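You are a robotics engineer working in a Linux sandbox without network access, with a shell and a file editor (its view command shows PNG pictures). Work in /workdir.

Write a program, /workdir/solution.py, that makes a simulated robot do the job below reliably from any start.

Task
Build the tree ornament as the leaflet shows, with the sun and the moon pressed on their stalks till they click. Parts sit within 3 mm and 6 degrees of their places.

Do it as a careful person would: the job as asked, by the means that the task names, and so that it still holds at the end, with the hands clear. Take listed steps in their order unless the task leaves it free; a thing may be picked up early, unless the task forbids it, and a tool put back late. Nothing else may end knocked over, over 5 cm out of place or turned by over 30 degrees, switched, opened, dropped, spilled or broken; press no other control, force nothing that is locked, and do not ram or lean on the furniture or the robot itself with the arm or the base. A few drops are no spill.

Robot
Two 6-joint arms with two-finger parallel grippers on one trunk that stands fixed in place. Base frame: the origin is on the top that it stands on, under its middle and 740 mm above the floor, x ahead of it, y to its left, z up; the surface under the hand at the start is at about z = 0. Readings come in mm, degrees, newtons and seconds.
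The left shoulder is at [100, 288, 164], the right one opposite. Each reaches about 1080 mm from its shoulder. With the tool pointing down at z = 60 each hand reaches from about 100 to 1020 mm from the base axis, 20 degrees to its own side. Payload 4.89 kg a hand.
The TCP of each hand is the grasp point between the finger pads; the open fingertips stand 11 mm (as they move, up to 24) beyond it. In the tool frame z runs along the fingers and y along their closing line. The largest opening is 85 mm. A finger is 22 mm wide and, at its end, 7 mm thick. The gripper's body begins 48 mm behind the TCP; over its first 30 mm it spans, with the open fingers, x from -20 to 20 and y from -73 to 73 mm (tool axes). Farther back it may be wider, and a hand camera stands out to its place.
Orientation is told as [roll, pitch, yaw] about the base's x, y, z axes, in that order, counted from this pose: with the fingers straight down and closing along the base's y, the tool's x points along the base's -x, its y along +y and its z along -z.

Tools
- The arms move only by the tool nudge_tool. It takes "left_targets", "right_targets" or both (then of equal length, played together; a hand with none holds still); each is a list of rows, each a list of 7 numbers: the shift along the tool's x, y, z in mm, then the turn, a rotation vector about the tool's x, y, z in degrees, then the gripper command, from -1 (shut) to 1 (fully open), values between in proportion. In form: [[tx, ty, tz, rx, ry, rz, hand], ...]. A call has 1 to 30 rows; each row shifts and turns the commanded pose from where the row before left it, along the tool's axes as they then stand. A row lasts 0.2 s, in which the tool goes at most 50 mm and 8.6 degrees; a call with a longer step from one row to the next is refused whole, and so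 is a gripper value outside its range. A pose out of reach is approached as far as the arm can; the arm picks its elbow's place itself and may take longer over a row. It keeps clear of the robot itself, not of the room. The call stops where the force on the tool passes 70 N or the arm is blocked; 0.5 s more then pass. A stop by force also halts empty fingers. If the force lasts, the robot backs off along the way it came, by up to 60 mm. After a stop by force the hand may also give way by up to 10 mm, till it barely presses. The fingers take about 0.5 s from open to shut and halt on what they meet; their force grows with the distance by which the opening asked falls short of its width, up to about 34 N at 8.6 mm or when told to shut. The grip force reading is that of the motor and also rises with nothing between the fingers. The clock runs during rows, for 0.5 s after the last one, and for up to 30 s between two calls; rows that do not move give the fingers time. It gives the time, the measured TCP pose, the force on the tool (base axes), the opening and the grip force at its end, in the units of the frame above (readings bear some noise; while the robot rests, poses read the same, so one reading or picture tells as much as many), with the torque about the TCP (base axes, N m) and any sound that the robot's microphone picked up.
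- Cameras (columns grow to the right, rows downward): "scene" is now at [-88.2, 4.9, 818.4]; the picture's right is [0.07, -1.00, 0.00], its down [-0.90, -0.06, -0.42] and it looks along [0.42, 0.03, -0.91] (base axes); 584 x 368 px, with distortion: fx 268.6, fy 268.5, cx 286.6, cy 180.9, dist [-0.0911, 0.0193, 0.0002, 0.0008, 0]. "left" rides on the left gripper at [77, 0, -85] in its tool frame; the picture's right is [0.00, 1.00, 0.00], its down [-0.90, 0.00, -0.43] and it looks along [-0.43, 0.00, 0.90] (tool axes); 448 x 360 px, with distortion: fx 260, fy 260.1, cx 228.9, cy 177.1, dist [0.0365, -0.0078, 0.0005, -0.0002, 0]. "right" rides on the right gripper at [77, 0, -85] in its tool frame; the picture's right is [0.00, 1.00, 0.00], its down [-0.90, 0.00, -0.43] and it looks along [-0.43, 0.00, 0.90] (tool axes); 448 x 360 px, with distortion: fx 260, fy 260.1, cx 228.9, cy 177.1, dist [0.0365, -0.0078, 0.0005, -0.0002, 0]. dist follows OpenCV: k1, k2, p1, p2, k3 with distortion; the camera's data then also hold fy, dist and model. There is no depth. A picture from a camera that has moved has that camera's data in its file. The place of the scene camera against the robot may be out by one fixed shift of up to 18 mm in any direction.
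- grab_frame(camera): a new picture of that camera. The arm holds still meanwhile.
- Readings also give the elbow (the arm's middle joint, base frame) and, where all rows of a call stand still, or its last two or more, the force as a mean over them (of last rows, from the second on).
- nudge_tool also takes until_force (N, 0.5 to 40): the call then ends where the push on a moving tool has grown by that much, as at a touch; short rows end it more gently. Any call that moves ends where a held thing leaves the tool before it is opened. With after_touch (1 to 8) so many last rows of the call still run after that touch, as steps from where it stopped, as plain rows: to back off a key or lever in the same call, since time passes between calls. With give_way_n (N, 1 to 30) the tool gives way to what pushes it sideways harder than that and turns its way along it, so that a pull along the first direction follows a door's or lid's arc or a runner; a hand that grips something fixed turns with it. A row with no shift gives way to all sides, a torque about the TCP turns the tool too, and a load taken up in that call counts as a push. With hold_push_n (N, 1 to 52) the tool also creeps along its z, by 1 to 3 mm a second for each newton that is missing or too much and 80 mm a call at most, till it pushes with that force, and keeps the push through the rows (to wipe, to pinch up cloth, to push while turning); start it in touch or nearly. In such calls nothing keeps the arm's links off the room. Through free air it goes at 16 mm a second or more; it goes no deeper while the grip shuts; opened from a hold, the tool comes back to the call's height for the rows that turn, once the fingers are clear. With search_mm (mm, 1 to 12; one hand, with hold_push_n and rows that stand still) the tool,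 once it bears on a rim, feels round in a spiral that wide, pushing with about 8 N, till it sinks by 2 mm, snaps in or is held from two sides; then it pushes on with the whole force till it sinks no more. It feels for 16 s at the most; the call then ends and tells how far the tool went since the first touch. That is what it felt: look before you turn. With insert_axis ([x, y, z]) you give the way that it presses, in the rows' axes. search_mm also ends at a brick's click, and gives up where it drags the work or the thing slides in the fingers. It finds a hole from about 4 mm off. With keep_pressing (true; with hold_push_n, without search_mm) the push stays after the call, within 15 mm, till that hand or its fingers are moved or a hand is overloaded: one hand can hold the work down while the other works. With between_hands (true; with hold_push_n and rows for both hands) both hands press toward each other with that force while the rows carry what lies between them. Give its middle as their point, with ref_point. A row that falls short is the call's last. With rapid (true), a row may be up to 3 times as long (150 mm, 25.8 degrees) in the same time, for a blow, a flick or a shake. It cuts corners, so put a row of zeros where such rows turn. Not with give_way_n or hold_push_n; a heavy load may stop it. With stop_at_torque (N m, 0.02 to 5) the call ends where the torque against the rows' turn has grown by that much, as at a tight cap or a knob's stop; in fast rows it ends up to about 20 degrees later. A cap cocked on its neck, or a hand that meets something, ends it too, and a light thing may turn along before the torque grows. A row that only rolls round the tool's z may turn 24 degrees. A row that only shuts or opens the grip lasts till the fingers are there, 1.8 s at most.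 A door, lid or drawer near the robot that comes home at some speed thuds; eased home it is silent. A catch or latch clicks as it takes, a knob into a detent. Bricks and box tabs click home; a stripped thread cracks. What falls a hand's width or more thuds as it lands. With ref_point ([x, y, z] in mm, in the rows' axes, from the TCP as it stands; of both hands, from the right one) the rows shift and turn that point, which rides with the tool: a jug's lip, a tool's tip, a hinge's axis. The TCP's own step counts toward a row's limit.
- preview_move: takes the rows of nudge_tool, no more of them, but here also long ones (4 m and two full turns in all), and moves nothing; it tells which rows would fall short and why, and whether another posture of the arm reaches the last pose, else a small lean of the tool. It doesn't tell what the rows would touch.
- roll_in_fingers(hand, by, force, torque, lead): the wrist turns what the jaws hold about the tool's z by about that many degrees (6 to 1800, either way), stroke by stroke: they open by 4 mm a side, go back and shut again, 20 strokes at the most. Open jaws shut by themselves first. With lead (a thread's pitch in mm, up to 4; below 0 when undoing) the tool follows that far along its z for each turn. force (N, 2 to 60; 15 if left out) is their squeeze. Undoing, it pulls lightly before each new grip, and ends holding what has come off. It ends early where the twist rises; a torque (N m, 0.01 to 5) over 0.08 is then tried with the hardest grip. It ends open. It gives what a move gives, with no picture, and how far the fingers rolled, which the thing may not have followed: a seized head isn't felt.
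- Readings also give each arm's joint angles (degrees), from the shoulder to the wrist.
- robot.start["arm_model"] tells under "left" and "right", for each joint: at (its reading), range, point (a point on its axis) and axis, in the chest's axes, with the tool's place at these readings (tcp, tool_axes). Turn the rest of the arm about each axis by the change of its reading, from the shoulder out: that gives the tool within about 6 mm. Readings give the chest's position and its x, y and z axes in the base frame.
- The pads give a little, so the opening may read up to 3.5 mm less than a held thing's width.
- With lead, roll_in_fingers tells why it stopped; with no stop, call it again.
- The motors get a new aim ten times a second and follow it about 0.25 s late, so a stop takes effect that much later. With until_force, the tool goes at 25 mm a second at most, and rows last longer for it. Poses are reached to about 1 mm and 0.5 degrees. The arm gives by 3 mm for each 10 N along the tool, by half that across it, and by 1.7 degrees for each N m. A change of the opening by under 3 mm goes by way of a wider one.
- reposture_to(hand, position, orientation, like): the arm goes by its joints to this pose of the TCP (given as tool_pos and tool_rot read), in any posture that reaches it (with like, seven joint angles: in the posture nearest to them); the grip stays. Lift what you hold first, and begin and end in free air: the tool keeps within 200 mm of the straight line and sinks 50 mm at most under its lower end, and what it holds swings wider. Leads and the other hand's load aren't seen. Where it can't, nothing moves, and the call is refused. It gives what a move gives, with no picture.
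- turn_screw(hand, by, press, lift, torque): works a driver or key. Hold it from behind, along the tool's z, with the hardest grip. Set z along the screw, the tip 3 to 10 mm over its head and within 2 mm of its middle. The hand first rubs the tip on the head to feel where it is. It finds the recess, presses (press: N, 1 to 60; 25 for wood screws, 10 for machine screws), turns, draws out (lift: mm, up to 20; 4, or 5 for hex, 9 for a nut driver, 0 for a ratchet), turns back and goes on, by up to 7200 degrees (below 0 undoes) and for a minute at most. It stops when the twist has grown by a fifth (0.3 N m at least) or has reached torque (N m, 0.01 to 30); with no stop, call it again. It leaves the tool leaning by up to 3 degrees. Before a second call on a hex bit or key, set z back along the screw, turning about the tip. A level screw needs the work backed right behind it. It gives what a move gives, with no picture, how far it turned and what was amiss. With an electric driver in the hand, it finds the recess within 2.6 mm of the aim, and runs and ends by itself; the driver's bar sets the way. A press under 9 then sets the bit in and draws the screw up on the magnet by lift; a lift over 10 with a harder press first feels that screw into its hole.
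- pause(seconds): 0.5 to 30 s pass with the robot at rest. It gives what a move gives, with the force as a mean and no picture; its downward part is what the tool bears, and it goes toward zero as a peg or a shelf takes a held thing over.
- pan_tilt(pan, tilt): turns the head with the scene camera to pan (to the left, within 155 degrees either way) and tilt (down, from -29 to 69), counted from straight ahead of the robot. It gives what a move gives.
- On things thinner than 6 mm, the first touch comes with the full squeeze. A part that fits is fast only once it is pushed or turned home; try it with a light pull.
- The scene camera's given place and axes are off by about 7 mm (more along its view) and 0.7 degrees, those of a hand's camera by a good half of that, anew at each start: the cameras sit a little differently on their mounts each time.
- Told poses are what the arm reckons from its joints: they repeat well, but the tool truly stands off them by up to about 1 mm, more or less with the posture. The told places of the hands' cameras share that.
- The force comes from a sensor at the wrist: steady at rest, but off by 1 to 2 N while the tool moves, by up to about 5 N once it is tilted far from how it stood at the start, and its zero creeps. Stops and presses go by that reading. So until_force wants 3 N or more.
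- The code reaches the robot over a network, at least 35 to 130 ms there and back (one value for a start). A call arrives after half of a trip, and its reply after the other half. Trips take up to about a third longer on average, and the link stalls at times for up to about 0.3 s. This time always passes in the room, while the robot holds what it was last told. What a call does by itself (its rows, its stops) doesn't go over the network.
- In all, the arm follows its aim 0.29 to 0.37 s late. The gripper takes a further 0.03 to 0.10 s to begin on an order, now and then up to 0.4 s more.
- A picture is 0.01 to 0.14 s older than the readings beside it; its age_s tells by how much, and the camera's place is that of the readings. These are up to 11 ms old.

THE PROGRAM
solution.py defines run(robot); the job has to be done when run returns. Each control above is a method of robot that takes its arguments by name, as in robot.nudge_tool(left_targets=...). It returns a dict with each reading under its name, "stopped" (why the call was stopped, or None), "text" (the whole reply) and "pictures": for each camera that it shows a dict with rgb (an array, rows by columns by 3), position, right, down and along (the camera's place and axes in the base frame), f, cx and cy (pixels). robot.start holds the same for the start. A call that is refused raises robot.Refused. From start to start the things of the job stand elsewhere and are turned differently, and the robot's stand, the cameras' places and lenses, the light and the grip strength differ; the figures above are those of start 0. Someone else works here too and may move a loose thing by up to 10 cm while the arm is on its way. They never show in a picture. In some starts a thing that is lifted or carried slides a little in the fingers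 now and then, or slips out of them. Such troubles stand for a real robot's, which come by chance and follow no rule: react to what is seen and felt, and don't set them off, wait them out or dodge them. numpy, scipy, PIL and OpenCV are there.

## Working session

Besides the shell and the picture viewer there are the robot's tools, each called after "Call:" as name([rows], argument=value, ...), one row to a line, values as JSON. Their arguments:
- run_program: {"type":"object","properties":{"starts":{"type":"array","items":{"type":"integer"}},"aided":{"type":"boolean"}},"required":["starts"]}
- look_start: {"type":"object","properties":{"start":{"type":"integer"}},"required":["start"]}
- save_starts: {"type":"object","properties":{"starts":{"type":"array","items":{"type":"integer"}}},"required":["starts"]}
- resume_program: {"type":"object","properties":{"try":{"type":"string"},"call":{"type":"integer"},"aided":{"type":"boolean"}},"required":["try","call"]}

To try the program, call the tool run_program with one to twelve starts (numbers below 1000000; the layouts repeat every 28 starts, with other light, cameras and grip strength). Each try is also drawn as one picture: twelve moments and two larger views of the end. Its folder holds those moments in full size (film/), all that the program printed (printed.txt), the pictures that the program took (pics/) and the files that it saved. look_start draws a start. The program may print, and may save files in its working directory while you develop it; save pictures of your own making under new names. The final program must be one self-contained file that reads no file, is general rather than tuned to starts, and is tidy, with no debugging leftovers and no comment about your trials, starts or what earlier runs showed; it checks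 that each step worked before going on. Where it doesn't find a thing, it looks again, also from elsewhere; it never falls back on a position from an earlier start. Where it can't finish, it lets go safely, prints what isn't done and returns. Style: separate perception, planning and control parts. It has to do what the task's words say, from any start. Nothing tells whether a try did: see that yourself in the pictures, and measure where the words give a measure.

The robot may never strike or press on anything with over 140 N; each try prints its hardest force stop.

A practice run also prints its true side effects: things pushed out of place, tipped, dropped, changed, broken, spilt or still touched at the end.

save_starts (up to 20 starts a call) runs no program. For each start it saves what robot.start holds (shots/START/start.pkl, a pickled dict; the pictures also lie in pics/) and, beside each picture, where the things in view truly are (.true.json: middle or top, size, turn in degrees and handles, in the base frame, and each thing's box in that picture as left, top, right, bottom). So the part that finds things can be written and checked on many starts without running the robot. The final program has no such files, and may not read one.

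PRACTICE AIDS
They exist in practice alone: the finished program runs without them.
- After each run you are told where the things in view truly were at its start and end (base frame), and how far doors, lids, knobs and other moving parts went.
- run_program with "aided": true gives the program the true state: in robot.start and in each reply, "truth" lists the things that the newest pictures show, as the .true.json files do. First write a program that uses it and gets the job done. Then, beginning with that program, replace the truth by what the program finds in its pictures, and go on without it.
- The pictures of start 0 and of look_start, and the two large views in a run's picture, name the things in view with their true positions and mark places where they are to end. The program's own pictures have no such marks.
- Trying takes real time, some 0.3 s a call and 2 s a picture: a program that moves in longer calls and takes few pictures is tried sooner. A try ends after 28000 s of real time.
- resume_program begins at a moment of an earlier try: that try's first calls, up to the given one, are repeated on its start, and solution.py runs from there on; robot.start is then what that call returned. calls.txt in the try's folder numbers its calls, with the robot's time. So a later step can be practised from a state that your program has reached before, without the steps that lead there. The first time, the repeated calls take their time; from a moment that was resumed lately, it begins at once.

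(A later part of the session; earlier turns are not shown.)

Call:
run_program(starts=[6,2,20,23], aided=true)

```text
start 6: the program ran to its end; ended at 511 s after 282 calls; force stops 0; side effects: none; picture: runs/010_start6/film.png
truly, at the start (base frame, mm): tall wooden tree half middle [385.0, 180.0, 66.0], turned -90.0 degrees; green resin tree half middle [385.0, -240.0, 72.0], turned -90.0 degrees; short wooden tree half middle [195.0, 180.0, 53.0], turned -90.0 degrees; teal resin tree half middle [195.0, -240.0, 54.0], turned -90.0 degrees; tall wooden tree half middle [290.0, 180.0, 66.0], turned -90.0 degrees; green resin tree half middle [290.0, -240.0, 72.0], turned -90.0 degrees; long walnut stalk middle [245.0, -325.0, 86.0], turned -90.0 degrees; short walnut stalk middle [245.0, 265.0, 66.0], turned -90.0 degrees; orange sun ball middle [83.0, 77.0, 17.0], turned 95.0 degrees; white moon ball middle [404.0, 87.0, 27.0], turned 18.0 degrees; ornament leaflet middle [554.0, -65.0, 133.0], turned -87.0 degrees; red t-shirt middle [568.0, 377.0, 31.0], its own corners (two of the hem, then the upper outer ends) [[645.0, 384.0, 1.0], [573.0, 374.0, 1.0], [517.0, 478.0, 1.0], [622.0, 302.0, 1.0]], the middle of its top edge [483.0, 401.0, 5.0], 20% lying open; blue ornament base middle [287.0, -30.0, 28.0], turned -90.0 degrees; ornament parts board middle [285.0, -30.0, 15.0], turned -90.0 degrees
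truly, at the end (base frame, mm): tall wooden tree half middle [267.0, 65.0, 77.0], turned -90.0 degrees; green resin tree half middle [266.0, -125.0, 98.0], turned 0.0 degrees; short wooden tree half middle [259.0, -30.0, 64.0], turned -90.0 degrees; teal resin tree half middle [260.0, -30.0, 80.0], turned 0.0 degrees; tall wooden tree half middle [266.0, -125.0, 77.0], turned -90.0 degrees; green resin tree half middle [267.0, 65.0, 98.0], turned 0.0 degrees; long walnut stalk middle [327.0, 18.0, 97.0], turned -30.0 degrees; short walnut stalk middle [327.0, -78.0, 77.0], turned -120.0 degrees; orange sun ball middle [327.0, 18.0, 178.0], turned 132.0 degrees; white moon ball middle [327.0, -78.0, 133.0], turned 3.0 degrees; red t-shirt middle [568.0, 377.0, 31.0], its own corners (two of the hem, then the upper outer ends) [[645.0, 384.0, 1.0], [573.0, 374.0, 1.0], [517.0, 478.0, 1.0], [622.0, 302.0, 1.0]], the middle of its top edge [483.0, 401.0, 5.0], 20% lying open; ornament leaflet middle [554.0, -65.0, 133.0], turned -87.0 degrees
The ornament is built.

start 2: the program ran to its end; ended at 579 s after 308 calls; force stops 0; side effects: none; picture: runs/010_start2/film.png
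truly, at the start (base frame, mm): tall wooden tree half middle [435.0, 180.0, 66.0], turned -90.0 degrees; green resin tree half middle [435.0, -240.0, 72.0], turned -90.0 degrees; short wooden tree half middle [245.0, 180.0, 53.0], turned -90.0 degrees; teal resin tree half middle [245.0, -240.0, 54.0], turned -90.0 degrees; tall wooden tree half middle [340.0, 180.0, 66.0], turned -90.0 degrees; green resin tree half middle [340.0, -240.0, 72.0], turned -90.0 degrees; long walnut stalk middle [295.0, -325.0, 86.0], turned -90.0 degrees; short walnut stalk middle [295.0, 265.0, 66.0], turned -90.0 degrees; orange sun ball middle [101.0, 170.0, 18.0], turned -105.0 degrees; white moon ball middle [448.0, -62.0, 27.0], turned -81.0 degrees; red t-shirt middle [618.0, 377.0, 31.0], its own corners (two of the hem, then the upper outer ends) [[695.0, 384.0, 1.0], [623.0, 374.0, 1.0], [567.0, 478.0, 1.0], [672.0, 302.0, 1.0]], the middle of its top edge [533.0, 401.0, 5.0], 20% lying open; ornament leaflet middle [623.0, -29.0, 133.0], turned -89.0 degrees; blue ornament base middle [337.0, -30.0, 28.0], turned -90.0 degrees; ornament parts board middle [335.0, -30.0, 15.0], turned -90.0 degrees
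truly, at the end (base frame, mm): tall wooden tree half middle [316.0, 65.0, 77.0], turned -90.0 degrees; green resin tree half middle [318.0, -125.0, 98.0], turned 0.0 degrees; short wooden tree half middle [309.0, -30.0, 64.0], turned -90.0 degrees; teal resin tree half middle [309.0, -30.0, 80.0], turned 0.0 degrees; tall wooden tree half middle [318.0, -125.0, 77.0], turned -90.0 degrees; green resin tree half middle [316.0, 65.0, 98.0], turned 0.0 degrees; long walnut stalk middle [377.0, 18.0, 97.0], turned -32.0 degrees; short walnut stalk middle [377.0, -78.0, 77.0], turned -119.0 degrees; orange sun ball middle [377.0, 18.0, 178.0], turned -12.0 degrees; white moon ball middle [377.0, -78.0, 133.0], turned -81.0 degrees; red t-shirt middle [618.0, 377.0, 31.0], its own corners (two of the hem, then the upper outer ends) [[695.0, 384.0, 1.0], [623.0, 374.0, 1.0], [567.0, 478.0, 1.0], [672.0, 302.0, 1.0]], the middle of its top edge [533.0, 401.0, 5.0], 20% lying open
Trying again: the sun did not go into its seat.
Trying again: the left resin half did not go into its seat.
The ornament is built.

start 20: the program ran to its end; ended at 236 s after 134 calls; force stops 2, the hardest at 70 N; side effects: none; picture: runs/010_start20/film.png
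truly, at the start (base frame, mm): tall wooden tree half middle [335.0, 230.0, 66.0], turned -90.0 degrees; green resin tree half middle [335.0, -190.0, 72.0], turned -90.0 degrees; short wooden tree half middle [145.0, 230.0, 53.0], turned -90.0 degrees; teal resin tree half middle [145.0, -190.0, 54.0], turned -90.0 degrees; tall wooden tree half middle [240.0, 230.0, 66.0], turned -90.0 degrees; green resin tree half middle [240.0, -190.0, 72.0], turned -90.0 degrees; long walnut stalk middle [195.0, -275.0, 86.0], turned -90.0 degrees; short walnut stalk middle [195.0, 315.0, 66.0], turned -90.0 degrees; orange sun ball middle [72.0, 175.0, 18.0], turned 90.0 degrees; white moon ball middle [197.0, 277.0, 27.0], turned 166.0 degrees; ornament leaflet middle [509.0, 20.0, 133.0], turned -86.0 degrees; blue ornament base middle [237.0, 20.0, 28.0], turned -90.0 degrees; ornament parts board middle [235.0, 20.0, 15.0], turned -90.0 degrees; red t-shirt middle [518.0, 427.0, 31.0], its own corners (two of the hem, then the upper outer ends) [[595.0, 434.0, 1.0], [523.0, 424.0, 1.0], [467.0, 528.0, 1.0], [572.0, 352.0, 1.0]], the middle of its top edge [433.0, 451.0, 5.0], 20% lying open
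truly, at the end (base frame, mm): tall wooden tree half middle [338.0, 231.0, 66.0], turned -90.0 degrees; green resin tree half middle [334.0, -189.0, 72.0], turned -90.0 degrees; short wooden tree half middle [147.0, 232.0, 53.0], turned -90.0 degrees; teal resin tree half middle [145.0, -189.0, 54.0], turned -90.0 degrees; tall wooden tree half middle [242.0, 231.0, 66.0], turned -90.0 degrees; green resin tree half middle [240.0, -189.0, 72.0], turned -90.0 degrees; long walnut stalk middle [194.0, -274.0, 86.0], turned -90.0 degrees; short walnut stalk middle [194.0, 317.0, 66.0], turned -85.0 degrees; orange sun ball middle [73.0, 175.0, 17.0], turned 91.0 degrees; white moon ball middle [199.0, 278.0, 27.0], turned 166.0 degrees; ornament leaflet middle [509.0, 20.0, 133.0], turned -86.0 degrees; blue ornament base middle [238.0, 21.0, 28.0], turned -90.0 degrees; ornament parts board middle [236.0, 21.0, 15.0], turned -90.0 degrees; red t-shirt middle [518.0, 427.0, 31.0], its own corners (two of the hem, then the upper outer ends) [[595.0, 434.0, 1.0], [523.0, 424.0, 1.0], [467.0, 528.0, 1.0], [572.0, 352.0, 1.0]], the middle of its top edge [433.0, 451.0, 5.0], 20% lying open
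Trying again: no hand can get at the short stalk.
Trying again: no hand can get at the short stalk.
Trying again: no hand can get at the short stalk.
Trying again: no hand can get at the short stalk.
Trying again: no hand can get at the short stalk.
Trying again: no hand can get at the short stalk.
Trying again: no hand can get at the short stalk.
Trying again: no hand can get at the short stalk.
Giving up: the short stalk could not be seated.
Not done: short stalk, long stalk, moon, sun, short wooden half, right wooden half, left wooden half, teal resin half, left resin half, right resin half.

start 23: the program ran to its end; ended at 253 s after 166 calls; force stops 0; side effects: grove ball1 is still touched; picture: runs/010_start23/film.png
truly, at the start (base frame, mm): tall wooden tree half middle [385.0, 230.0, 66.0], turned -90.0 degrees; green resin tree half middle [385.0, -190.0, 72.0], turned -90.0 degrees; short wooden tree half middle [195.0, 230.0, 53.0], turned -90.0 degrees; teal resin tree half middle [195.0, -190.0, 54.0], turned -90.0 degrees; tall wooden tree half middle [290.0, 230.0, 66.0], turned -90.0 degrees; green resin tree half middle [290.0, -190.0, 72.0], turned -90.0 degrees; long walnut stalk middle [245.0, -275.0, 86.0], turned -90.0 degrees; orange sun ball middle [56.0, 228.0, 17.0], turned -114.0 degrees; white moon ball middle [202.0, -348.0, 13.0], turned -124.0 degrees; ornament leaflet middle [554.0, 50.0, 133.0], turned -92.0 degrees; red t-shirt middle [568.0, 427.0, 31.0], its own corners (two of the hem, then the upper outer ends) [[645.0, 434.0, 1.0], [573.0, 424.0, 1.0], [517.0, 528.0, 1.0], [622.0, 352.0, 1.0]], the middle of its top edge [483.0, 451.0, 5.0], 20% lying open; blue ornament base middle [287.0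, 20.0, 28.0], turned -90.0 degrees; ornament parts board middle [285.0, 20.0, 15.0], turned -90.0 degrees
truly, at the end (base frame, mm): tall wooden tree half middle [385.0, 230.0, 66.0], turned -90.0 degrees; green resin tree half middle [385.0, -190.0, 72.0], turned -90.0 degrees; short wooden tree half middle [195.0, 230.0, 53.0], turned -90.0 degrees; teal resin tree half middle [195.0, -190.0, 54.0], turned -90.0 degrees; tall wooden tree half middle [290.0, 230.0, 66.0], turned -90.0 degrees; green resin tree half middle [290.0, -190.0, 72.0], turned -90.0 degrees; long walnut stalk middle [327.0, 68.0, 97.0], turned -59.0 degrees; short walnut stalk middle [327.0, -28.0, 77.0], turned -150.0 degrees; orange sun ball middle [56.0, 228.0, 17.0], turned -114.0 degrees; white moon ball middle [330.0, -40.0, 380.0], turned -177.0 degrees; ornament leaflet middle [554.0, 50.0, 133.0], turned -92.0 degrees; blue ornament base middle [287.0, 20.0, 28.0], turned -90.0 degrees; ornament parts board middle [285.0, 20.0, 15.0], turned -90.0 degrees
Trying again: the moon is not where it was expected.
Trying again: the moon is not where it was expected.
Trying again: the moon is not where it was expected.
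Trying again: the moon is not where it was expected.
Trying again: the moon is not where it was expected.
Trying again: the moon is not where it was expected.
Trying again: the moon is not where it was expected.
Trying again: the moon is not where it was expected.
Giving up: the moon could not be seated.
Not done: moon, sun, short wooden half, right wooden half, left wooden half, teal resin half, left resin half, right resin half.
```

```bash
cd /workdir && ls && wc -l src/*.py && cat src/a_geometry.py src/b_kit.py
```

```text
dev
pics
runs
shots
solution.py
src
start0
tr.py
v
  162 src/a_geometry.py
  257 src/b_kit.py
   98 src/c_body.py
  210 src/d_perception.py
  187 src/e_planning.py
  129 src/f_control.py
  257 src/g_job.py
 1300 total
"""Builds the tree ornament in the leaflet's order: stalks, sun and moon, wooden halves, resin halves.

Sections: geometry, the kit, the robot's body, perception, planning, control, the job.
Lengths are in mm, angles in degrees, forces in N. A pose is a 4 x 4 matrix, in the robot's base
frame unless said otherwise.
"""
from contextlib import suppress
from dataclasses import dataclass

import cv2
import numpy as np
from numpy.linalg import inv, norm
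from scipy.optimize import least_squares
from scipy.sparse.csgraph import dijkstra
from scipy.spatial import KDTree
from scipy.spatial.transform import Rotation


class Setback(Exception):
    """A step did not work; it may work after a new look."""


# ======================================================================================
# Geometry
# ======================================================================================

X, Y, Z = np.eye(3)


def unit(vector):
    return vector / (norm(vector, axis=-1, keepdims=True) + 1e-12)


def shift(offset):
    """The pose (or poses) that moves by an offset."""
    offset = np.asarray(offset, float)
    pose = np.tile(np.eye(4), offset.shape[:-1] + (1, 1))
    pose[..., :3, 3] = offset
    return pose


def turn(axis, angle=1.0):
    """The pose (or poses) that turns by the rotation vector axis * angle."""
    vector = np.asarray(angle, float)[..., None] * axis
    pose = shift(np.zeros(vector.shape))
    pose[..., :3, :3] = Rotation.from_rotvec(vector, degrees=True).as_matrix()
    return pose


def turn_onto(source, target):
    """The shortest turn that takes one direction to another."""
    axis = np.cross(source, target)
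    return turn(unit(axis) if norm(axis) > 1e-9 else X, angle_between(source, target))


def angle_between(a, b):
    return np.degrees(np.arccos(np.clip(np.sum(unit(a) * unit(b), axis=-1), -1, 1)))


def place(pose):
    return pose[..., :3, 3]


def z_axis(pose):
    return pose[..., :3, 2]


def attitude(pose):
    """A pose without its shift."""
    return shift(-place(pose)) @ pose


def rotation_vector(pose):
    return Rotation.from_matrix(pose[..., :3, :3]).as_rotvec(degrees=True)


def apply(pose, points):
    """Points (n x 3) carried by a pose, or by each of several poses."""
    return np.asarray(points, float) @ np.swapaxes(pose[..., :3, :3], -1, -2) + pose[..., None, :3, 3]


def ring(radius, count):
    """Points and tangents round a circle in the x-y plane."""
    angle = np.arange(count) * 2 * np.pi / count
    spokes = np.c_[np.cos(angle), np.sin(angle), np.zeros(count)]
    return radius * spokes, np.cross(Z, spokes)


def border(corners, spacing):
    """Points and tangents along the sides of a closed polygon."""
    corners = np.asarray(corners, float)
    points, tangents = [], []
    for a, b in zip(corners, np.roll(corners, -1, axis=0)):
        count = max(1, round(norm(b - a) / spacing))
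        points.append(np.linspace(a, b, count + 2)[1:-1])
        tangents.append(np.tile(unit(b - a), (count, 1)))
    return np.vstack(points), np.vstack(tangents)


def joined(curves):
    return tuple(np.vstack(arrays) for arrays in zip(*curves))


def rectangle(middle, half_x, half_y):
    return np.array([(-1, -1, 0), (1, -1, 0), (1, 1, 0), (-1, 1, 0)]) * (half_x, half_y, 0) + middle


@dataclass
class Solid:
    """A box, swollen on all sides by a radius: a block, a capsule or a sphere."""
    pose: np.ndarray
    half: np.ndarray
    radius: float = 0.0

    def at(self, pose):
        return Solid(pose @ self.pose, self.half, self.radius)

    def local(self, points):
        return (points - place(self.pose)) @ self.pose[:3, :3]

    def distance(self, points):
        beyond = np.maximum(np.abs(self.local(points)) - self.half, 0)
        return np.sqrt(np.einsum("...i,...i", beyond, beyond)) - self.radius

    def hides(self, eye, points):
        """Whether the box round this solid cuts the line from the eye to each point."""
        start = self.local(eye)
        span = self.local(points) - start + 1e-9
        size = self.half + self.radius
        near, far = (-size - start) / span, (size - start) / span
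        enters, leaves = np.minimum(near, far).max(axis=-1), np.maximum(near, far).min(axis=-1)
        return (enters > 0) & (enters < np.minimum(leaves, 0.995))


def block(low, high, radius=0.0):
    low, high = np.array(low, float), np.array(high, float)
    return Solid(shift((low + high) / 2), (high - low) / 2, radius)


def capsule(a, b, radius):
    a, b = np.array(a, float), np.array(b, float)
    return Solid(shift((a + b) / 2) @ turn_onto(Z, b - a), Z * norm(b - a) / 2, radius)


def hidden(solids, eye, points):
    covered = np.zeros(np.broadcast_shapes(np.shape(eye), np.shape(points))[:-1], bool)
    for solid in solids:
        covered |= solid.hides(eye, points)
    return covered


def gap_to(solids, centres, radii):
    """The least distance between any solid and any sphere, for each set of spheres."""
    return np.min([(solid.distance(centres) - radii).min(axis=-1) for solid in solids], axis=0)


def segment_distance(points, a, b):
    span = b - a
    share = np.sum((points - a) * span, axis=-1) / np.sum(span * span, axis=-1)
    return norm(points - a - np.clip(share, 0, 1)[..., None] * span, axis=-1)


# ======================================================================================
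# The kit
# ======================================================================================

# Lowest and highest hue, saturation and brightness (1 is the picture's median).
ORANGE = (17, 0.68, 0.5), (33, 1.0, 99)
WHITE = (0, 0.0, 0.95), (360, 0.2, 99)
BLUE = (205, 0.35, 0.3), (245, 1.0, 99)
WALNUT = (10, 0.35, 0.1), (40, 0.9, 0.75)
GREEN = (80, 0.25, 0.1), (150, 1.0, 99)
TEAL = (160, 0.3, 0.1), (200, 1.0, 99)

BOARD_TOP, MAT_TOP, HOLDER_TOP, BASE_TOP = 14.0, 15.5, 30.0, 40.0
HOLE_DEPTH = 15.0
SUN_HOLE, MOON_HOLE = (42, 48), (42, -48)
SHORT_SLOT, LEFT_SLOT, RIGHT_SLOT = (-26, 0), (-18, 95), (-18, -95)


class Shape:
    """How a kind of thing looks and how much room it takes, in its own frame."""
    solids = []
    colour = None
    lying = np.eye(4)       # its pose when it lies on a surface at height 0
    patch = None            # the flat polygon that shows its colour when it lies
    grain = 3.0             # how finely that patch has to be sought

    def outline(self, eye):
        """Points and tangents of the edges that show from a place."""
        raise NotImplementedError

    def probes(self):
        """Points just inside and just outside the border of the patch."""
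        points, tangents = border(self.patch, 3 * self.grain)
        normal = unit(np.cross(self.patch, np.roll(self.patch, -1, axis=0)).sum(axis=0))
        outward = 1.6 * self.grain * np.cross(tangents, normal)
        return points - outward, points + outward


class Board(Shape):
    solids = [block((-145, -330, 0), (145, 330, BOARD_TOP)), block((-95, -160, 0), (95, 160, MAT_TOP))]

    def outline(self, eye):
        return joined([border(rectangle(BOARD_TOP * Z, 145, 330), 16),
                       border(rectangle(MAT_TOP * Z, 95, 160), 8)])


class Base(Shape):
    solids = [block((-62, -145, MAT_TOP), (30, 145, BASE_TOP)), block((0, -120, MAT_TOP), (66, 120, BASE_TOP))]
    colour = BLUE
    patch = rectangle(BASE_TOP * Z, 42, 142)
    grain = 5.0

    def outline(self, eye):
        half = np.c_[[(-62, 125), (-40, 145), (25, 140), (66, 100)], np.full(4, BASE_TOP)]
        rim, tangents = ring(6.25, 16)
        holes = [(rim + (*hole, BASE_TOP), tangents) for hole in (SUN_HOLE, MOON_HOLE)]
        slots = [border(rectangle((*slot, BASE_TOP), 3.3, 12.3), 3.5)
                 for slot in (SHORT_SLOT, LEFT_SLOT, RIGHT_SLOT)]
        return joined([border(np.vstack([half, half[::-1] * (1, -1, 1)]), 5), *holes, *slots])


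class Leaflet(Shape):
    """A sheet that leans back from its lower edge."""
    solids = [block((0, -210, -200), (300, 210, 0), 5).at(turn(Y, -63))]
    colour = WHITE
    patch = apply(turn(Y, -63), rectangle(149 * X, 149, 210))
    grain = 7.0


class Piece(Shape):
    """The shape of a part that is picked up and pushed into its seat along its -z."""
    width = 0.0             # between the fingers
    depth = 0.0             # how far it travels from the first touch till it is seated
    turns = (0,)            # turns about its z that leave it the same
    middle = np.zeros(3)
    spheres = None          # rows of x, y, z, radius that cover it

    def grasps(self, pose):
        """Poses of the point between the fingertips that take it from its upper end."""
        raise NotImplementedError


def leaning(yaws, leans, rolls=(0,)):
    """Attitudes of a gripper that points down, leans about its closing line, rolls across it and yaws."""
    attitudes = turn(Z, yaws)[:, None, None] @ turn(X, rolls)[:, None] @ turn(Y, np.add(leans, 180))
    return attitudes.reshape(-1, 4, 4)


class Half(Piece):
    """Half a tree: a plate in the y-z plane with its foot at the origin."""
    width = 6.0
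    turns = (0, 180)
    lying = shift(3 * Z) @ turn(Y, 90)
    holder = block((-15, -30, 0), (15, 30, HOLDER_TOP))

    def __init__(self, colour, profile, grip_height, depth):
        self.colour, self.grip_height, self.depth = colour, grip_height, depth
        side = np.c_[np.zeros(len(profile)), profile]
        self.patch = np.vstack([side, side[::-1] * (1, -1, 1)])
        self.middle = side[:, 2].max() / 2 * Z
        self.solids = [block((-3, -max(a[1], b[1]), a[2]), (3, max(a[1], b[1]), b[2]))
                       for a, b in zip(side, side[1:]) if b[2] > a[2]]
        self.spheres = np.insert(border(self.patch, 12)[0], 3, 4, axis=1)

    def outline(self, eye):
        points, tangents = border(self.patch, 4)
        rim_shows = np.sum(np.cross(tangents, X) * (eye - points), axis=1) > 0
        return points + np.outer(np.where(rim_shows, -1, 1) * np.sign(eye[0]), self.width / 2 * X), tangents

    def grasps(self, pose):
        return pose @ shift(self.grip_height * Z) @ leaning((90, 270), range(-40, 41, 10))


class Stalk(Piece):
    """A rod with its foot at the origin and a brass pin at its upper end."""
    PIN, PIN_RADIUS = 9.0, 2.8
    width = 12.0
    depth = HOLE_DEPTH
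    turns = range(0, 360, 30)
    colour = WALNUT
    lying = shift(6 * Z) @ turn(Y, 90)
    holder = block((-17, -17, 0), (17, 17, HOLDER_TOP))

    def __init__(self, length):
        self.shoulder = length - self.PIN
        self.middle = length / 2 * Z
        self.patch = np.array([(0, 6, 0), (0, 6, self.shoulder), (0, -6, self.shoulder), (0, -6, 0)])
        self.solids = [capsule(6 * Z, (length - 6) * Z, 6)]
        self.spheres = np.insert(np.linspace(6 * Z, (length - 6) * Z, 12), 3, 6, axis=1)

    def outline(self, eye):
        away = -unit(eye * (1, 1, 0))
        across = np.cross(away, Z)
        wood = np.linspace(2 * Z, (self.shoulder - 2) * Z, 24)
        pin = np.linspace((self.shoulder + 3) * Z, (self.shoulder + 7) * Z, 3)
        sides = np.vstack([line + side * radius * across for side in (-1, 1)
                           for line, radius in ((wood, self.width / 2), (pin, self.PIN_RADIUS))])
        rim, tangents = ring(self.width / 2, 20)
        foot, top = rim @ away * eye[2] < 0, rim @ away * (eye[2] - self.shoulder) > 0
        return joined([(sides, np.tile(Z, (len(sides), 1))), (rim[foot], tangents[foot]),
                       (rim[top] + self.shoulder * Z, tangents[top])])

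    def grasps(self, pose):
        gripper = leaning(self.turns, range(-60, 61, 12))
        grip = pose @ shift((self.shoulder - 25) * Z) @ gripper
        return np.vstack([grip @ shift(reach * Z) for reach in (14, -7)])


class Ball(Piece):
    """A sphere about the origin, with a flat on its -z side that bears the socket."""
    depth = Stalk.PIN
    turns = range(0, 360, 15)

    def __init__(self, colour, radius, flat):
        self.colour, self.radius, self.flat, self.width = colour, radius, flat, 2 * radius
        self.lying = shift((radius + flat) / 2 * Z)
        self.patch = ring(radius, 16)[0]
        self.solids = [Solid(np.eye(4), np.zeros(3), radius)]
        self.spheres = np.array([[0, 0, 0, radius]])

    def outline(self, eye):
        share = (self.radius / norm(eye)) ** 2
        points, tangents = ring(self.radius * np.sqrt(1 - share), 60)
        facing = turn_onto(Z, eye)
        return apply(facing, points) + share * eye, apply(facing, tangents)

    def grasps(self, pose):
        gripper = leaning(range(0, 360, 10), range(-63, 64, 9), range(-32, 33, 8))
        grip = shift(place(pose)) @ gripper[np.abs(gripper[:, :3, 1] @ z_axis(pose)) < 0.7]
        return np.vstack([grip @ shift(reach * Z) for reach in (self.flat - 4.5, 4)])


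TALL_TIERS = np.array([(12, 18), (33, 18), (21.5, 49), (27.8, 49), (15.7, 78.3), (21.3, 78.3)])
SHORT_TIERS = np.array([(12, 18), (28, 18), (18.3, 37.6), (23.5, 37.6), (13.3, 56), (18.2, 56)])
RESIN_FOOT = [(3.3, 3), (4.8, 0), (12, 0)]
TALL_WOOD = Half(WALNUT, [(12, 0), *(TALL_TIERS + (0, HOLE_DEPTH)), (16.2, 104), (3.3, 104), (3.3, 63)],
                 grip_height=72, depth=HOLE_DEPTH)
SHORT_WOOD = Half(WALNUT, [(12, 0), *(SHORT_TIERS + (0, HOLE_DEPTH)), (13.8, 78), (3.3, 78), (3.3, 48)],
                  grip_height=47, depth=HOLE_DEPTH)
GREEN_RESIN = Half(GREEN, [(3.3, 48.5), *RESIN_FOOT, *TALL_TIERS, (3.6, 115)], grip_height=93, depth=89)
TEAL_RESIN = Half(TEAL, [(3.3, 33.8), *RESIN_FOOT, *SHORT_TIERS, (3.2, 80)], grip_height=66.5, depth=63)
LONG_STALK, SHORT_STALK = Stalk(144), Stalk(104)
SUN, MOON = Ball(ORANGE, 19, 16), Ball(WHITE, 14, 12)


@dataclass(eq=False)
class Thing:
    name: str
    shape: Shape
    pose: np.ndarray = None     # None while its place is unknown

    def solids(self):
        return [] if self.pose is None else [solid.at(self.pose) for solid in self.shape.solids]


@dataclass(eq=False)
class Part(Thing):
    seat: np.ndarray = None     # where it belongs, in the frame of the ornament's base
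    holder: np.ndarray = None   # where it comes from, in the frame of the board
    rests_on: Thing = None
    clicked: bool = False
    done: bool = False


def parts_in_order():
    """The parts in the order of the leaflet's steps."""
    def planted(name, shape, hole, holder):
        return Part(name, shape, seat=shift((*hole, BASE_TOP - HOLE_DEPTH)), holder=shift((*holder, 0)))

    def pinned(name, shape, stalk):
        return Part(name, shape, seat=stalk.seat @ shift((stalk.shape.shoulder + shape.flat) * Z), rests_on=stalk)

    def crossed(name, shape, wood, holder):
        return Part(name, shape, seat=wood.seat @ shift(HOLE_DEPTH * Z) @ turn(Z, 90),
                    holder=shift((*holder, 0)), rests_on=wood)

    long = planted("long stalk", LONG_STALK, SUN_HOLE, (-40, -295))
    short = planted("short stalk", SHORT_STALK, MOON_HOLE, (-40, 295))
    middle = planted("short wooden half", SHORT_WOOD, SHORT_SLOT, (-90, 210))
    right = planted("right wooden half", TALL_WOOD, RIGHT_SLOT, (5, 210))
    left = planted("left wooden half", TALL_WOOD, LEFT_SLOT, (100, 210))
    return [short, long, pinned("moon", MOON, short), pinned("sun", SUN, long), middle, right, left,
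            crossed("teal resin half", TEAL_RESIN, middle, (-90, -210)),
            crossed("left resin half", GREEN_RESIN, left, (5, -210)),
            crossed("right resin half", GREEN_RESIN, right, (100, -210))]


class World:
    """What is known about the things on the table."""
    TABLE = block((-2000, -2000, -100), (2000, 2000, 0))

    def __init__(self):
        self.board = Thing("parts board", Board())
        self.base = Thing("ornament base", Base())
        self.leaflet = Thing("leaflet", Leaflet())
        self.parts = parts_in_order()

    def stand_parts_in_holders(self):
        for part in self.parts:
            if part.holder is not None:
                part.pose = self.board.pose @ part.holder @ shift(BOARD_TOP * Z)

    def solids(self, *without):
        things = [thing for thing in (self.board, self.base, self.leaflet, *self.parts) if thing not in without]
        holders = [part.shape.holder.at(self.board.pose @ part.holder) for part in self.parts
                   if part.holder is not None and self.board.pose is not None]
        return [self.TABLE, *holders, *(solid for thing in things for solid in thing.solids())]

    def ground(self, points):
        """The height of the surface under each point."""
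        heights = np.zeros(np.shape(points)[:-1])
        for solid in self.board.solids() + self.base.solids():
            over = np.all(np.abs(solid.local(points)[..., :2]) < solid.half[:2], axis=-1)
            heights = np.maximum(heights, over * (place(solid.pose)[2] + solid.half[2]))
        return heights
```

```bash
cd /workdir && cat src/c_body.py src/d_perception.py
```

```text
# ======================================================================================
# The robot's body
# ======================================================================================

HANDS = ("right", "left")
POINTING_DOWN = turn(Y, 180)
WIDE_OPEN = 85.0
CAMERA_PLACE = np.array([77.0, 0, -85])
CLEAR_SIGHT = unit(np.array([-0.30, 0, 0.95]))      # a line of sight that passes the fingers
MAST = [capsule((0, 0, -20), (0, 0, 25), 52), capsule((0, 0, 40), (0, 0, 70), 42),
        block((-120, -28, 85), (76, 28, 112)), capsule((0, 0, 100), (-165, 0, 800), 22),
        block((-200, -60, 760), (-40, 60, 900))]


def fingertip(opening):
    """How far the fingertips stand beyond the TCP."""
    return np.sqrt(57.0 ** 2 - (opening / 2 - 5) ** 2) - 32.2


def gripper_spheres(opening):
    """Rows of x, y, z, radius in the tool frame that cover the gripper and its camera."""
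    pad, tip = opening / 2, fingertip(opening)
    knuckle = np.linspace((pad + 22, tip - 52), (55 + opening / 14, tip - 95), 4)
    finger = [(x, pad + 3.7, tip - 3, 4) for x in (-8, 0, 8)]
    finger += [(x, pad + 6.7, tip - back, 7.5) for x in (-5, 5) for back in (12, 21, 30, 39)]
    finger += [(x, y, z, 12.5) for x in (-7, 7) for y, z in [(pad + 9, tip - 50), *knuckle]]
    body = [(0, y, -70, 22) for y in (-22, 0, 22)] + [(0, 0, z, 41) for z in (-114, -140, -170)]
    fittings = [(79, 0, -97, 24), (52, 0, -115, 13), (-40, 0, -102, 28)]
    return np.vstack([finger, np.array(finger) * (1, -1, 1, 1), body, fittings])


class Kinematics:
    """One six-joint arm in its elbow-up posture. All methods work on arrays of postures."""
    UPPER_ARM, FOREARM, WRIST_SIDE, WRIST, HAND = 425.0, 392.0, 134.0, 100.0, 242.0
    SPHERES = (2, 4, 4, 10, 4, 12, 5, 5, 4)     # how many cover each link
    LOW = np.array([-120.0, -85, 15, -20, 22, -171])
    HIGH = np.array([130.0, 100, 161, 215, 158, 171])

    def __init__(self, hand, readings):
        self.side = 1 if hand == "right" else -1
        self.shoulder = np.add(readings["arm_model"][hand]["point"][0], readings["chest position"])

    def _wrist_frame(self, heading, pitch, roll):
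        return turn(Z, heading) @ turn(Y, pitch) @ turn(X, roll) @ POINTING_DOWN

    def forward(self, joints):
        """The tool's poses, and the links from the foot out as capsules (end, end, radius)."""
        pan, lift, elbow, bend, twist, spin = np.atleast_2d(joints).T
        heading = turn(Z, self.side * pan)
        inward = self.side * heading[:, :3, 1]
        upper, fore, link = (z_axis(heading @ turn(Y, angle))
                             for angle in (lift, lift + elbow, lift + elbow - bend + 90))
        shoulder = np.broadcast_to(self.shoulder, inward.shape)
        knee = shoulder + self.UPPER_ARM * upper
        cuff = knee + self.FOREARM * fore
        wrist = cuff + self.WRIST_SIDE * inward + self.WRIST * link
        tool = self._wrist_frame(self.side * pan, lift + elbow - bend, self.side * (90 - twist))
        tool = shift(wrist + self.HAND * z_axis(tool)) @ tool @ turn(Z, self.side * spin)
        links = [(shoulder - 160 * Z, shoulder - 150 * Z, 76),
                 (shoulder - 100 * Z, shoulder + 20 * Z, 60),
                 (shoulder + 38 * inward, shoulder + 158 * inward, 60),
                 (shoulder + 138 * inward, knee + 138 * inward, 50),
                 (knee + 27 * inward, knee + 147 * inward, 55),
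                 (knee + 7 * inward, cuff + 7 * inward, 38),
                 (cuff - 13 * inward, cuff + 127 * inward, 40),
                 (wrist - 120 * link, wrist, 40),
                 (wrist - 20 * z_axis(tool), wrist + 60 * z_axis(tool), 40)]
        return tool, links

    def inverse(self, tools):
        """Joint angles for the tool's poses, and which of them the joints allow."""
        tools = np.reshape(tools, (-1, 4, 4))
        x, y, z = (place(tools) - self.HAND * z_axis(tools) - self.shoulder).T
        out = np.sqrt(np.maximum(x * x + y * y - self.WRIST_SIDE ** 2, 0))
        heading = np.degrees(np.arctan2(y, x) - self.side * np.arctan2(self.WRIST_SIDE, out))
        along = z_axis(turn(Z, -heading) @ tools)
        roll = np.degrees(np.arcsin(np.clip(along[:, 1], -1, 1)))
        pitch = np.arctan2(-along[:, 0], -along[:, 2])
        reach, height = out - self.WRIST * np.cos(pitch), z + self.WRIST * np.sin(pitch)
        a, b = self.UPPER_ARM, self.FOREARM
        elbow = np.arccos(np.clip((reach ** 2 + height ** 2 - a * a - b * b) / (2 * a * b), -1, 1))
        lift = np.arctan2(reach, height) - np.arctan2(b * np.sin(elbow), a + b * np.cos(elbow))
        lift, elbow, pitch = np.degrees([lift, elbow, pitch])
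        rest = inv(self._wrist_frame(heading, pitch, roll)) @ tools
        spin = np.degrees(np.arctan2(rest[:, 1, 0], rest[:, 0, 0]))
        joints = np.c_[self.side * heading, lift, elbow, lift + elbow - pitch,
                       90 - self.side * roll, self.side * spin]
        ahead_of_mast = x + self.shoulder[0] > -50
        return joints, ahead_of_mast & (out > 70) & np.all((joints > self.LOW) & (joints < self.HIGH), axis=1)

    def spheres(self, joints, carried):
        """Spheres that cover the links and what the tool carries (spheres in its frame)."""
        tool, links = self.forward(joints)
        groups = [(np.linspace(a, b, count, axis=1), radius) for (a, b, radius), count in zip(links, self.SPHERES)]
        groups.append((apply(tool, carried[:, :3]), carried[:, 3]))
        return np.hstack([np.insert(centres, 3, radii, axis=2) for centres, radii in groups])


# ======================================================================================
# Perception
# ======================================================================================

# How far a pose may be off: along x, y, z and about x, y, z.
FIXED = np.zeros(6)
HAND_MOUNT = np.array([3, 3, 4, 0.5, 0.5, 0.5])
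SCENE_MOUNT = np.array([12, 12, 12, 0.7, 0.7, 0.7])
SPOTTED = np.array([7, 7, 1.5, 0.2, 0.2, 3])
MEASURED = np.array([1.5, 1.5, 1, 0.1, 0.1, 0.5])
STANDING = np.array([0.7, 0.7, 0.5, 1.5, 1.5, 1])
INSERTED = np.array([0.5, 0.5, 5, 1, 1, 1])
FALLEN = np.array([6, 6, 1.5, 3, 3, 6])
DISTURBED = np.array([4, 4, 4, 4, 4, 4])
DISPLAYED = np.array([5, 0.3, 5, 0.2, 5, 0.2])


def nudged(pose, change):
    """A pose shifted and turned about its own origin by six numbers (or by each row of such)."""
    return shift(place(pose) + change[..., :3]) @ turn(change[..., 3:]) @ attitude(pose)


def sample(image, pixels):
    """An image's values at an array of pixel positions."""
    pixels = np.asarray(pixels, np.float32)
    return cv2.remap(image, pixels[..., 0], pixels[..., 1], cv2.INTER_LINEAR)


class View:
    """A picture with its camera's pose. The robot's own body, as spheres, hides parts of it."""
    FAINTEST_EDGE, CLEAR_EDGE = 4.0, 15.0

    def __init__(self, picture, mount, robot_spheres):
        self.told = shift(picture["position"])
        axes = np.c_[picture["right"], picture["down"], picture["along"]]
        self.told[:3, :3] = Rotation.from_matrix(axes).as_matrix()
        self.mount = mount
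        self.focal = np.array([picture["f"], picture.get("fy", picture["f"])])
        self.centre = np.array([picture["cx"], picture["cy"]])
        self.lens = picture.get("dist", np.zeros(5))
        self.image = cv2.GaussianBlur(np.asarray(picture["rgb"], np.float32), (0, 0), 0.6)
        self.size = np.array(self.image.shape[1::-1])
        self.spheres = robot_spheres[norm(robot_spheres[:, :3] - self.eye, axis=1) > robot_spheres[:, 3] + 10]
        across, down = (cv2.Sobel(self.image, -1, *order) / 8 for order in ((1, 0), (0, 1)))
        products = np.stack([across * across, across * down, down * down], axis=-1).sum(axis=2)
        self.slopes = cv2.GaussianBlur(products, (0, 0), 0.7)

    @property
    def eye(self):
        return place(self.told @ self.mount)

    def project(self, points):
        local = apply(inv(self.told @ self.mount), points)
        x, y = np.clip(np.moveaxis(local[..., :2] / np.maximum(local[..., 2:], 1e-3), -1, 0), -1.5, 1.5)
        k1, k2, p1, p2, k3 = self.lens
        r2 = x * x + y * y
        radial = 1 + r2 * (k1 + r2 * (k2 + r2 * k3))
        return self.centre + self.focal * np.stack([x * radial + 2 * p1 * x * y + p2 * (r2 + 2 * x * x),
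                                                    y * radial + 2 * p2 * x * y + p1 * (r2 + 2 * y * y)], axis=-1)

    def project_edges(self, pose, points, tangents):
        """Where edge points fall in the picture, and the edge's normals there."""
        pixels = self.project(apply(pose, points))
        along = unit(self.project(apply(pose, points + 0.1 * tangents)) - pixels)
        return pixels, along[..., ::-1] * (-1, 1)

    def shows(self, points, solids):
        """Which points are in the picture, with neither the robot nor a solid in front of them."""
        pixels = self.project(points)
        framed = np.all((pixels > 4) & (pixels < self.size - 5), axis=1)
        centres, radii = self.spheres[:, :3] - self.eye, 1.15 * self.spheres[:, 3]
        along = unit(points - self.eye) @ centres.T
        between = (along > 0) & (along < norm(points - self.eye, axis=1)[:, None])
        struck = between & (np.sum(centres ** 2, axis=1) - along ** 2 < radii ** 2)
        return framed & ~struck.any(axis=1) & ~hidden(solids, self.eye, points)

    def coloured(self, colour):
        """An image that is 1 where the picture has a colour and 0 elsewhere."""
        hsv = cv2.cvtColor(self.image, cv2.COLOR_RGB2HSV)
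        hsv[..., 2] /= np.median(hsv[..., 2])
        return np.float32(np.all((hsv >= colour[0]) & (hsv <= colour[1]), axis=2))

    def visible_outline(self, shape, pose, solids):
        points, tangents = shape.outline(apply(inv(pose), [self.eye])[0])
        shown = self.shows(apply(pose, points), solids)
        return points[shown], tangents[shown]

    def rough_pose(self, shape, pose, slack, solids):
        """The pose within the slack whose outline runs best along edges, by a narrowing random search."""
        points, tangents = self.visible_outline(shape, pose, solids)
        if len(points) == 0:
            return pose
        every = 1 + len(points) // 120
        chance, best = np.random.default_rng(0), np.zeros(6)
        for spread in (1.2, 0.6, 0.3, 0.1):
            trials = np.vstack([best, best + spread * chance.normal(size=(700, 6))])
            pixels, normals = self.project_edges(nudged(pose, trials * slack), points[::every], tangents[::every])
            u, v = np.moveaxis(normals, -1, 0)
            squares = np.sum(sample(self.slopes, pixels) * np.stack([u * u, 2 * u * v, v * v], axis=-1), axis=-1)
            support = np.tanh(np.sqrt(np.abs(squares)) / self.CLEAR_EDGE).mean(axis=1)
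            best = trials[np.argmax(support - 0.004 * np.sum(trials ** 2, axis=1))]
        return nudged(pose, best * slack)

    def match_edges(self, shape, pose, solids, reach):
        """For the outline's points, the nearest strong edges in the picture, to a part of a pixel."""
        points, tangents = self.visible_outline(shape, pose, solids)
        pixels, normals = self.project_edges(pose, points, tangents)
        if len(points) == 0:
            return Matches(self, points, pixels, normals, 0)
        steps = np.arange(-reach - 1, reach + 1.01, 0.25)
        lines = pixels[:, None] + steps[:, None] * normals[:, None]
        aside = (normals[:, ::-1] * (-1, 1))[:, None]
        profile = np.mean([sample(self.image, lines + k * aside) for k in (-1, 0, 1)], axis=0)
        slope = norm(profile[:, 6:] - profile[:, :-6], axis=2) / 1.5
        before, here, after = slope[:, :-2], slope[:, 1:-1], slope[:, 2:]
        offsets = steps[4:-4] + 0.125 * (before - after) / np.minimum(before - 2 * here + after, -1e-6)
        peaks = (here >= before) & (here >= after) & (here > self.FAINTEST_EDGE)
        chosen = np.argmax(peaks * here * np.exp(-0.5 * (steps[4:-4] / reach) ** 2), axis=1)
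        edges = pixels + offsets[np.arange(len(points)), chosen, None] * normals
        found = peaks.any(axis=1)
        return Matches(self, points[found], edges[found], normals[found], len(points))


@dataclass
class Matches:
    """Points of an outline and the edges in one view that they were paired with."""
    view: View
    points: np.ndarray
    edges: np.ndarray
    normals: np.ndarray
    sought: int

    def misses(self, pose):
        return np.sum((self.view.project(apply(pose, self.points)) - self.edges) * self.normals, axis=1)


def fit_outline(views, shape, pose, slack, solids, mount_slack=FIXED):
    """The pose that lays a shape's outline on the views' edges, and the share of it that agrees.

    Each view may be off by a pixel or so, as the arm's told poses are. With a mount slack, the
    views' common camera mount is fitted too and left in the views.
    """
    mounts = [view.mount for view in views]

    def misses(change, matches):
        for view, mount in zip(views, mounts):
            view.mount = nudged(mount, change[6:12] * mount_slack)
        moved = nudged(pose, change[:6] * slack)
        return np.concatenate([match.misses(moved) + match.normals @ (0.5 * drift)
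                               for match, drift in zip(matches, change[12:].reshape(-1, 2))])

    def costs(change, matches, scale):
        pixels = misses(change, matches)
        return np.r_[np.sign(pixels) * scale * np.sqrt(np.log1p((pixels / scale) ** 2)), 0.7 * change]

    change = np.zeros(12 + 2 * len(views))
    guesses = [view.rough_pose(shape, pose, slack + mount_slack + MEASURED / 2, solids) for view in views]
    for reach, scale in ((3, 3.0), (2, 0.8), (1.5, 0.5)):
        matches = [view.match_edges(shape, guess, solids, reach) for view, guess in zip(views, guesses)]
        change = least_squares(costs, change, args=(matches, scale), ftol=1e-3, max_nfev=20).x
        agreeing = np.sum(np.abs(misses(change, matches)) < 0.8)
        guesses = [nudged(pose, change[:6] * slack)] * len(views)
    return guesses[0], agreeing / max(sum(match.sought for match in matches), 20)


def spot(view, shape, solids, ground=None, yaws=(0,)):
    """Up to three poses, the likeliest first, in which a view shows the shape's coloured patch."""
    mask = view.coloured(shape.colour)
    inner, outer = (apply(shape.lying, points) for points in shape.probes())
    middle = inner.mean(axis=0)
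    grid = np.moveaxis(np.mgrid[-150:800:shape.grain, -600:600:shape.grain, 0:1][..., 0], 0, -1)
    grid[..., 2] = middle[2] + (ground(grid) if ground else 0)
    places = grid[sample(cv2.dilate(mask, np.ones((5, 5))), view.project(grid)) > 0]
    places = places[view.shows(places, solids)]
    if len(places) == 0:
        return []
    scores = []
    for yaw in yaws:
        inside, outside = (sample(mask, view.project(places[:, None] + apply(turn(Z, yaw), points - middle)))
                           for points in (inner, outer))
        scores.append(inside.mean(axis=1) - 1.5 * outside.mean(axis=1))
    scores, poses = np.array(scores), []
    while len(poses) < 3 and scores.max() > 0.5:
        row, column = np.unravel_index(scores.argmax(), scores.shape)
        near = norm(places - places[column], axis=1) < norm(outer - middle, axis=1).max()
        centre = places[near & (scores[row] > 0.95 * scores.max())].mean(axis=0)
        poses.append(shift(centre) @ turn(Z, yaws[row]) @ shift(-middle) @ shape.lying)
        scores[:, near] = 0
    return poses


def find_socket(views, ball, centre, solids):
    """The direction from a ball's centre to its socket, or None where no view shows the dark hole."""
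    directions = unit(np.random.default_rng(0).normal(size=(20000, 3)))
    across = unit(np.cross(directions, X))
    spokes = ring(1, 8)[0][:, :2] @ np.stack([across, np.cross(directions, across)], axis=1)
    mouths = centre + ball.flat * directions
    darkness, weights = [], []
    for view in views:
        grey = view.image.max(axis=2)
        hole, flat = (sample(grey, view.project(mouths[:, None] + radius * spokes)) for radius in (1.8, 4.8))
        darkness.append(1 - hole.mean(axis=1) / (flat.min(axis=1) + 1))
        facing = np.maximum(np.sum(directions * unit(view.eye - mouths), axis=1) - 0.33, 0)
        telling = facing > 0
        facing[telling] *= view.shows(mouths[telling], solids)
        weights.append(facing)
    score = np.sum(np.multiply(darkness, weights), axis=0) / (np.sum(weights, axis=0) + 0.02)
    return unit(directions[score > 0.8 * score.max()].mean(axis=0)) if score.max() > 0.35 else None
```

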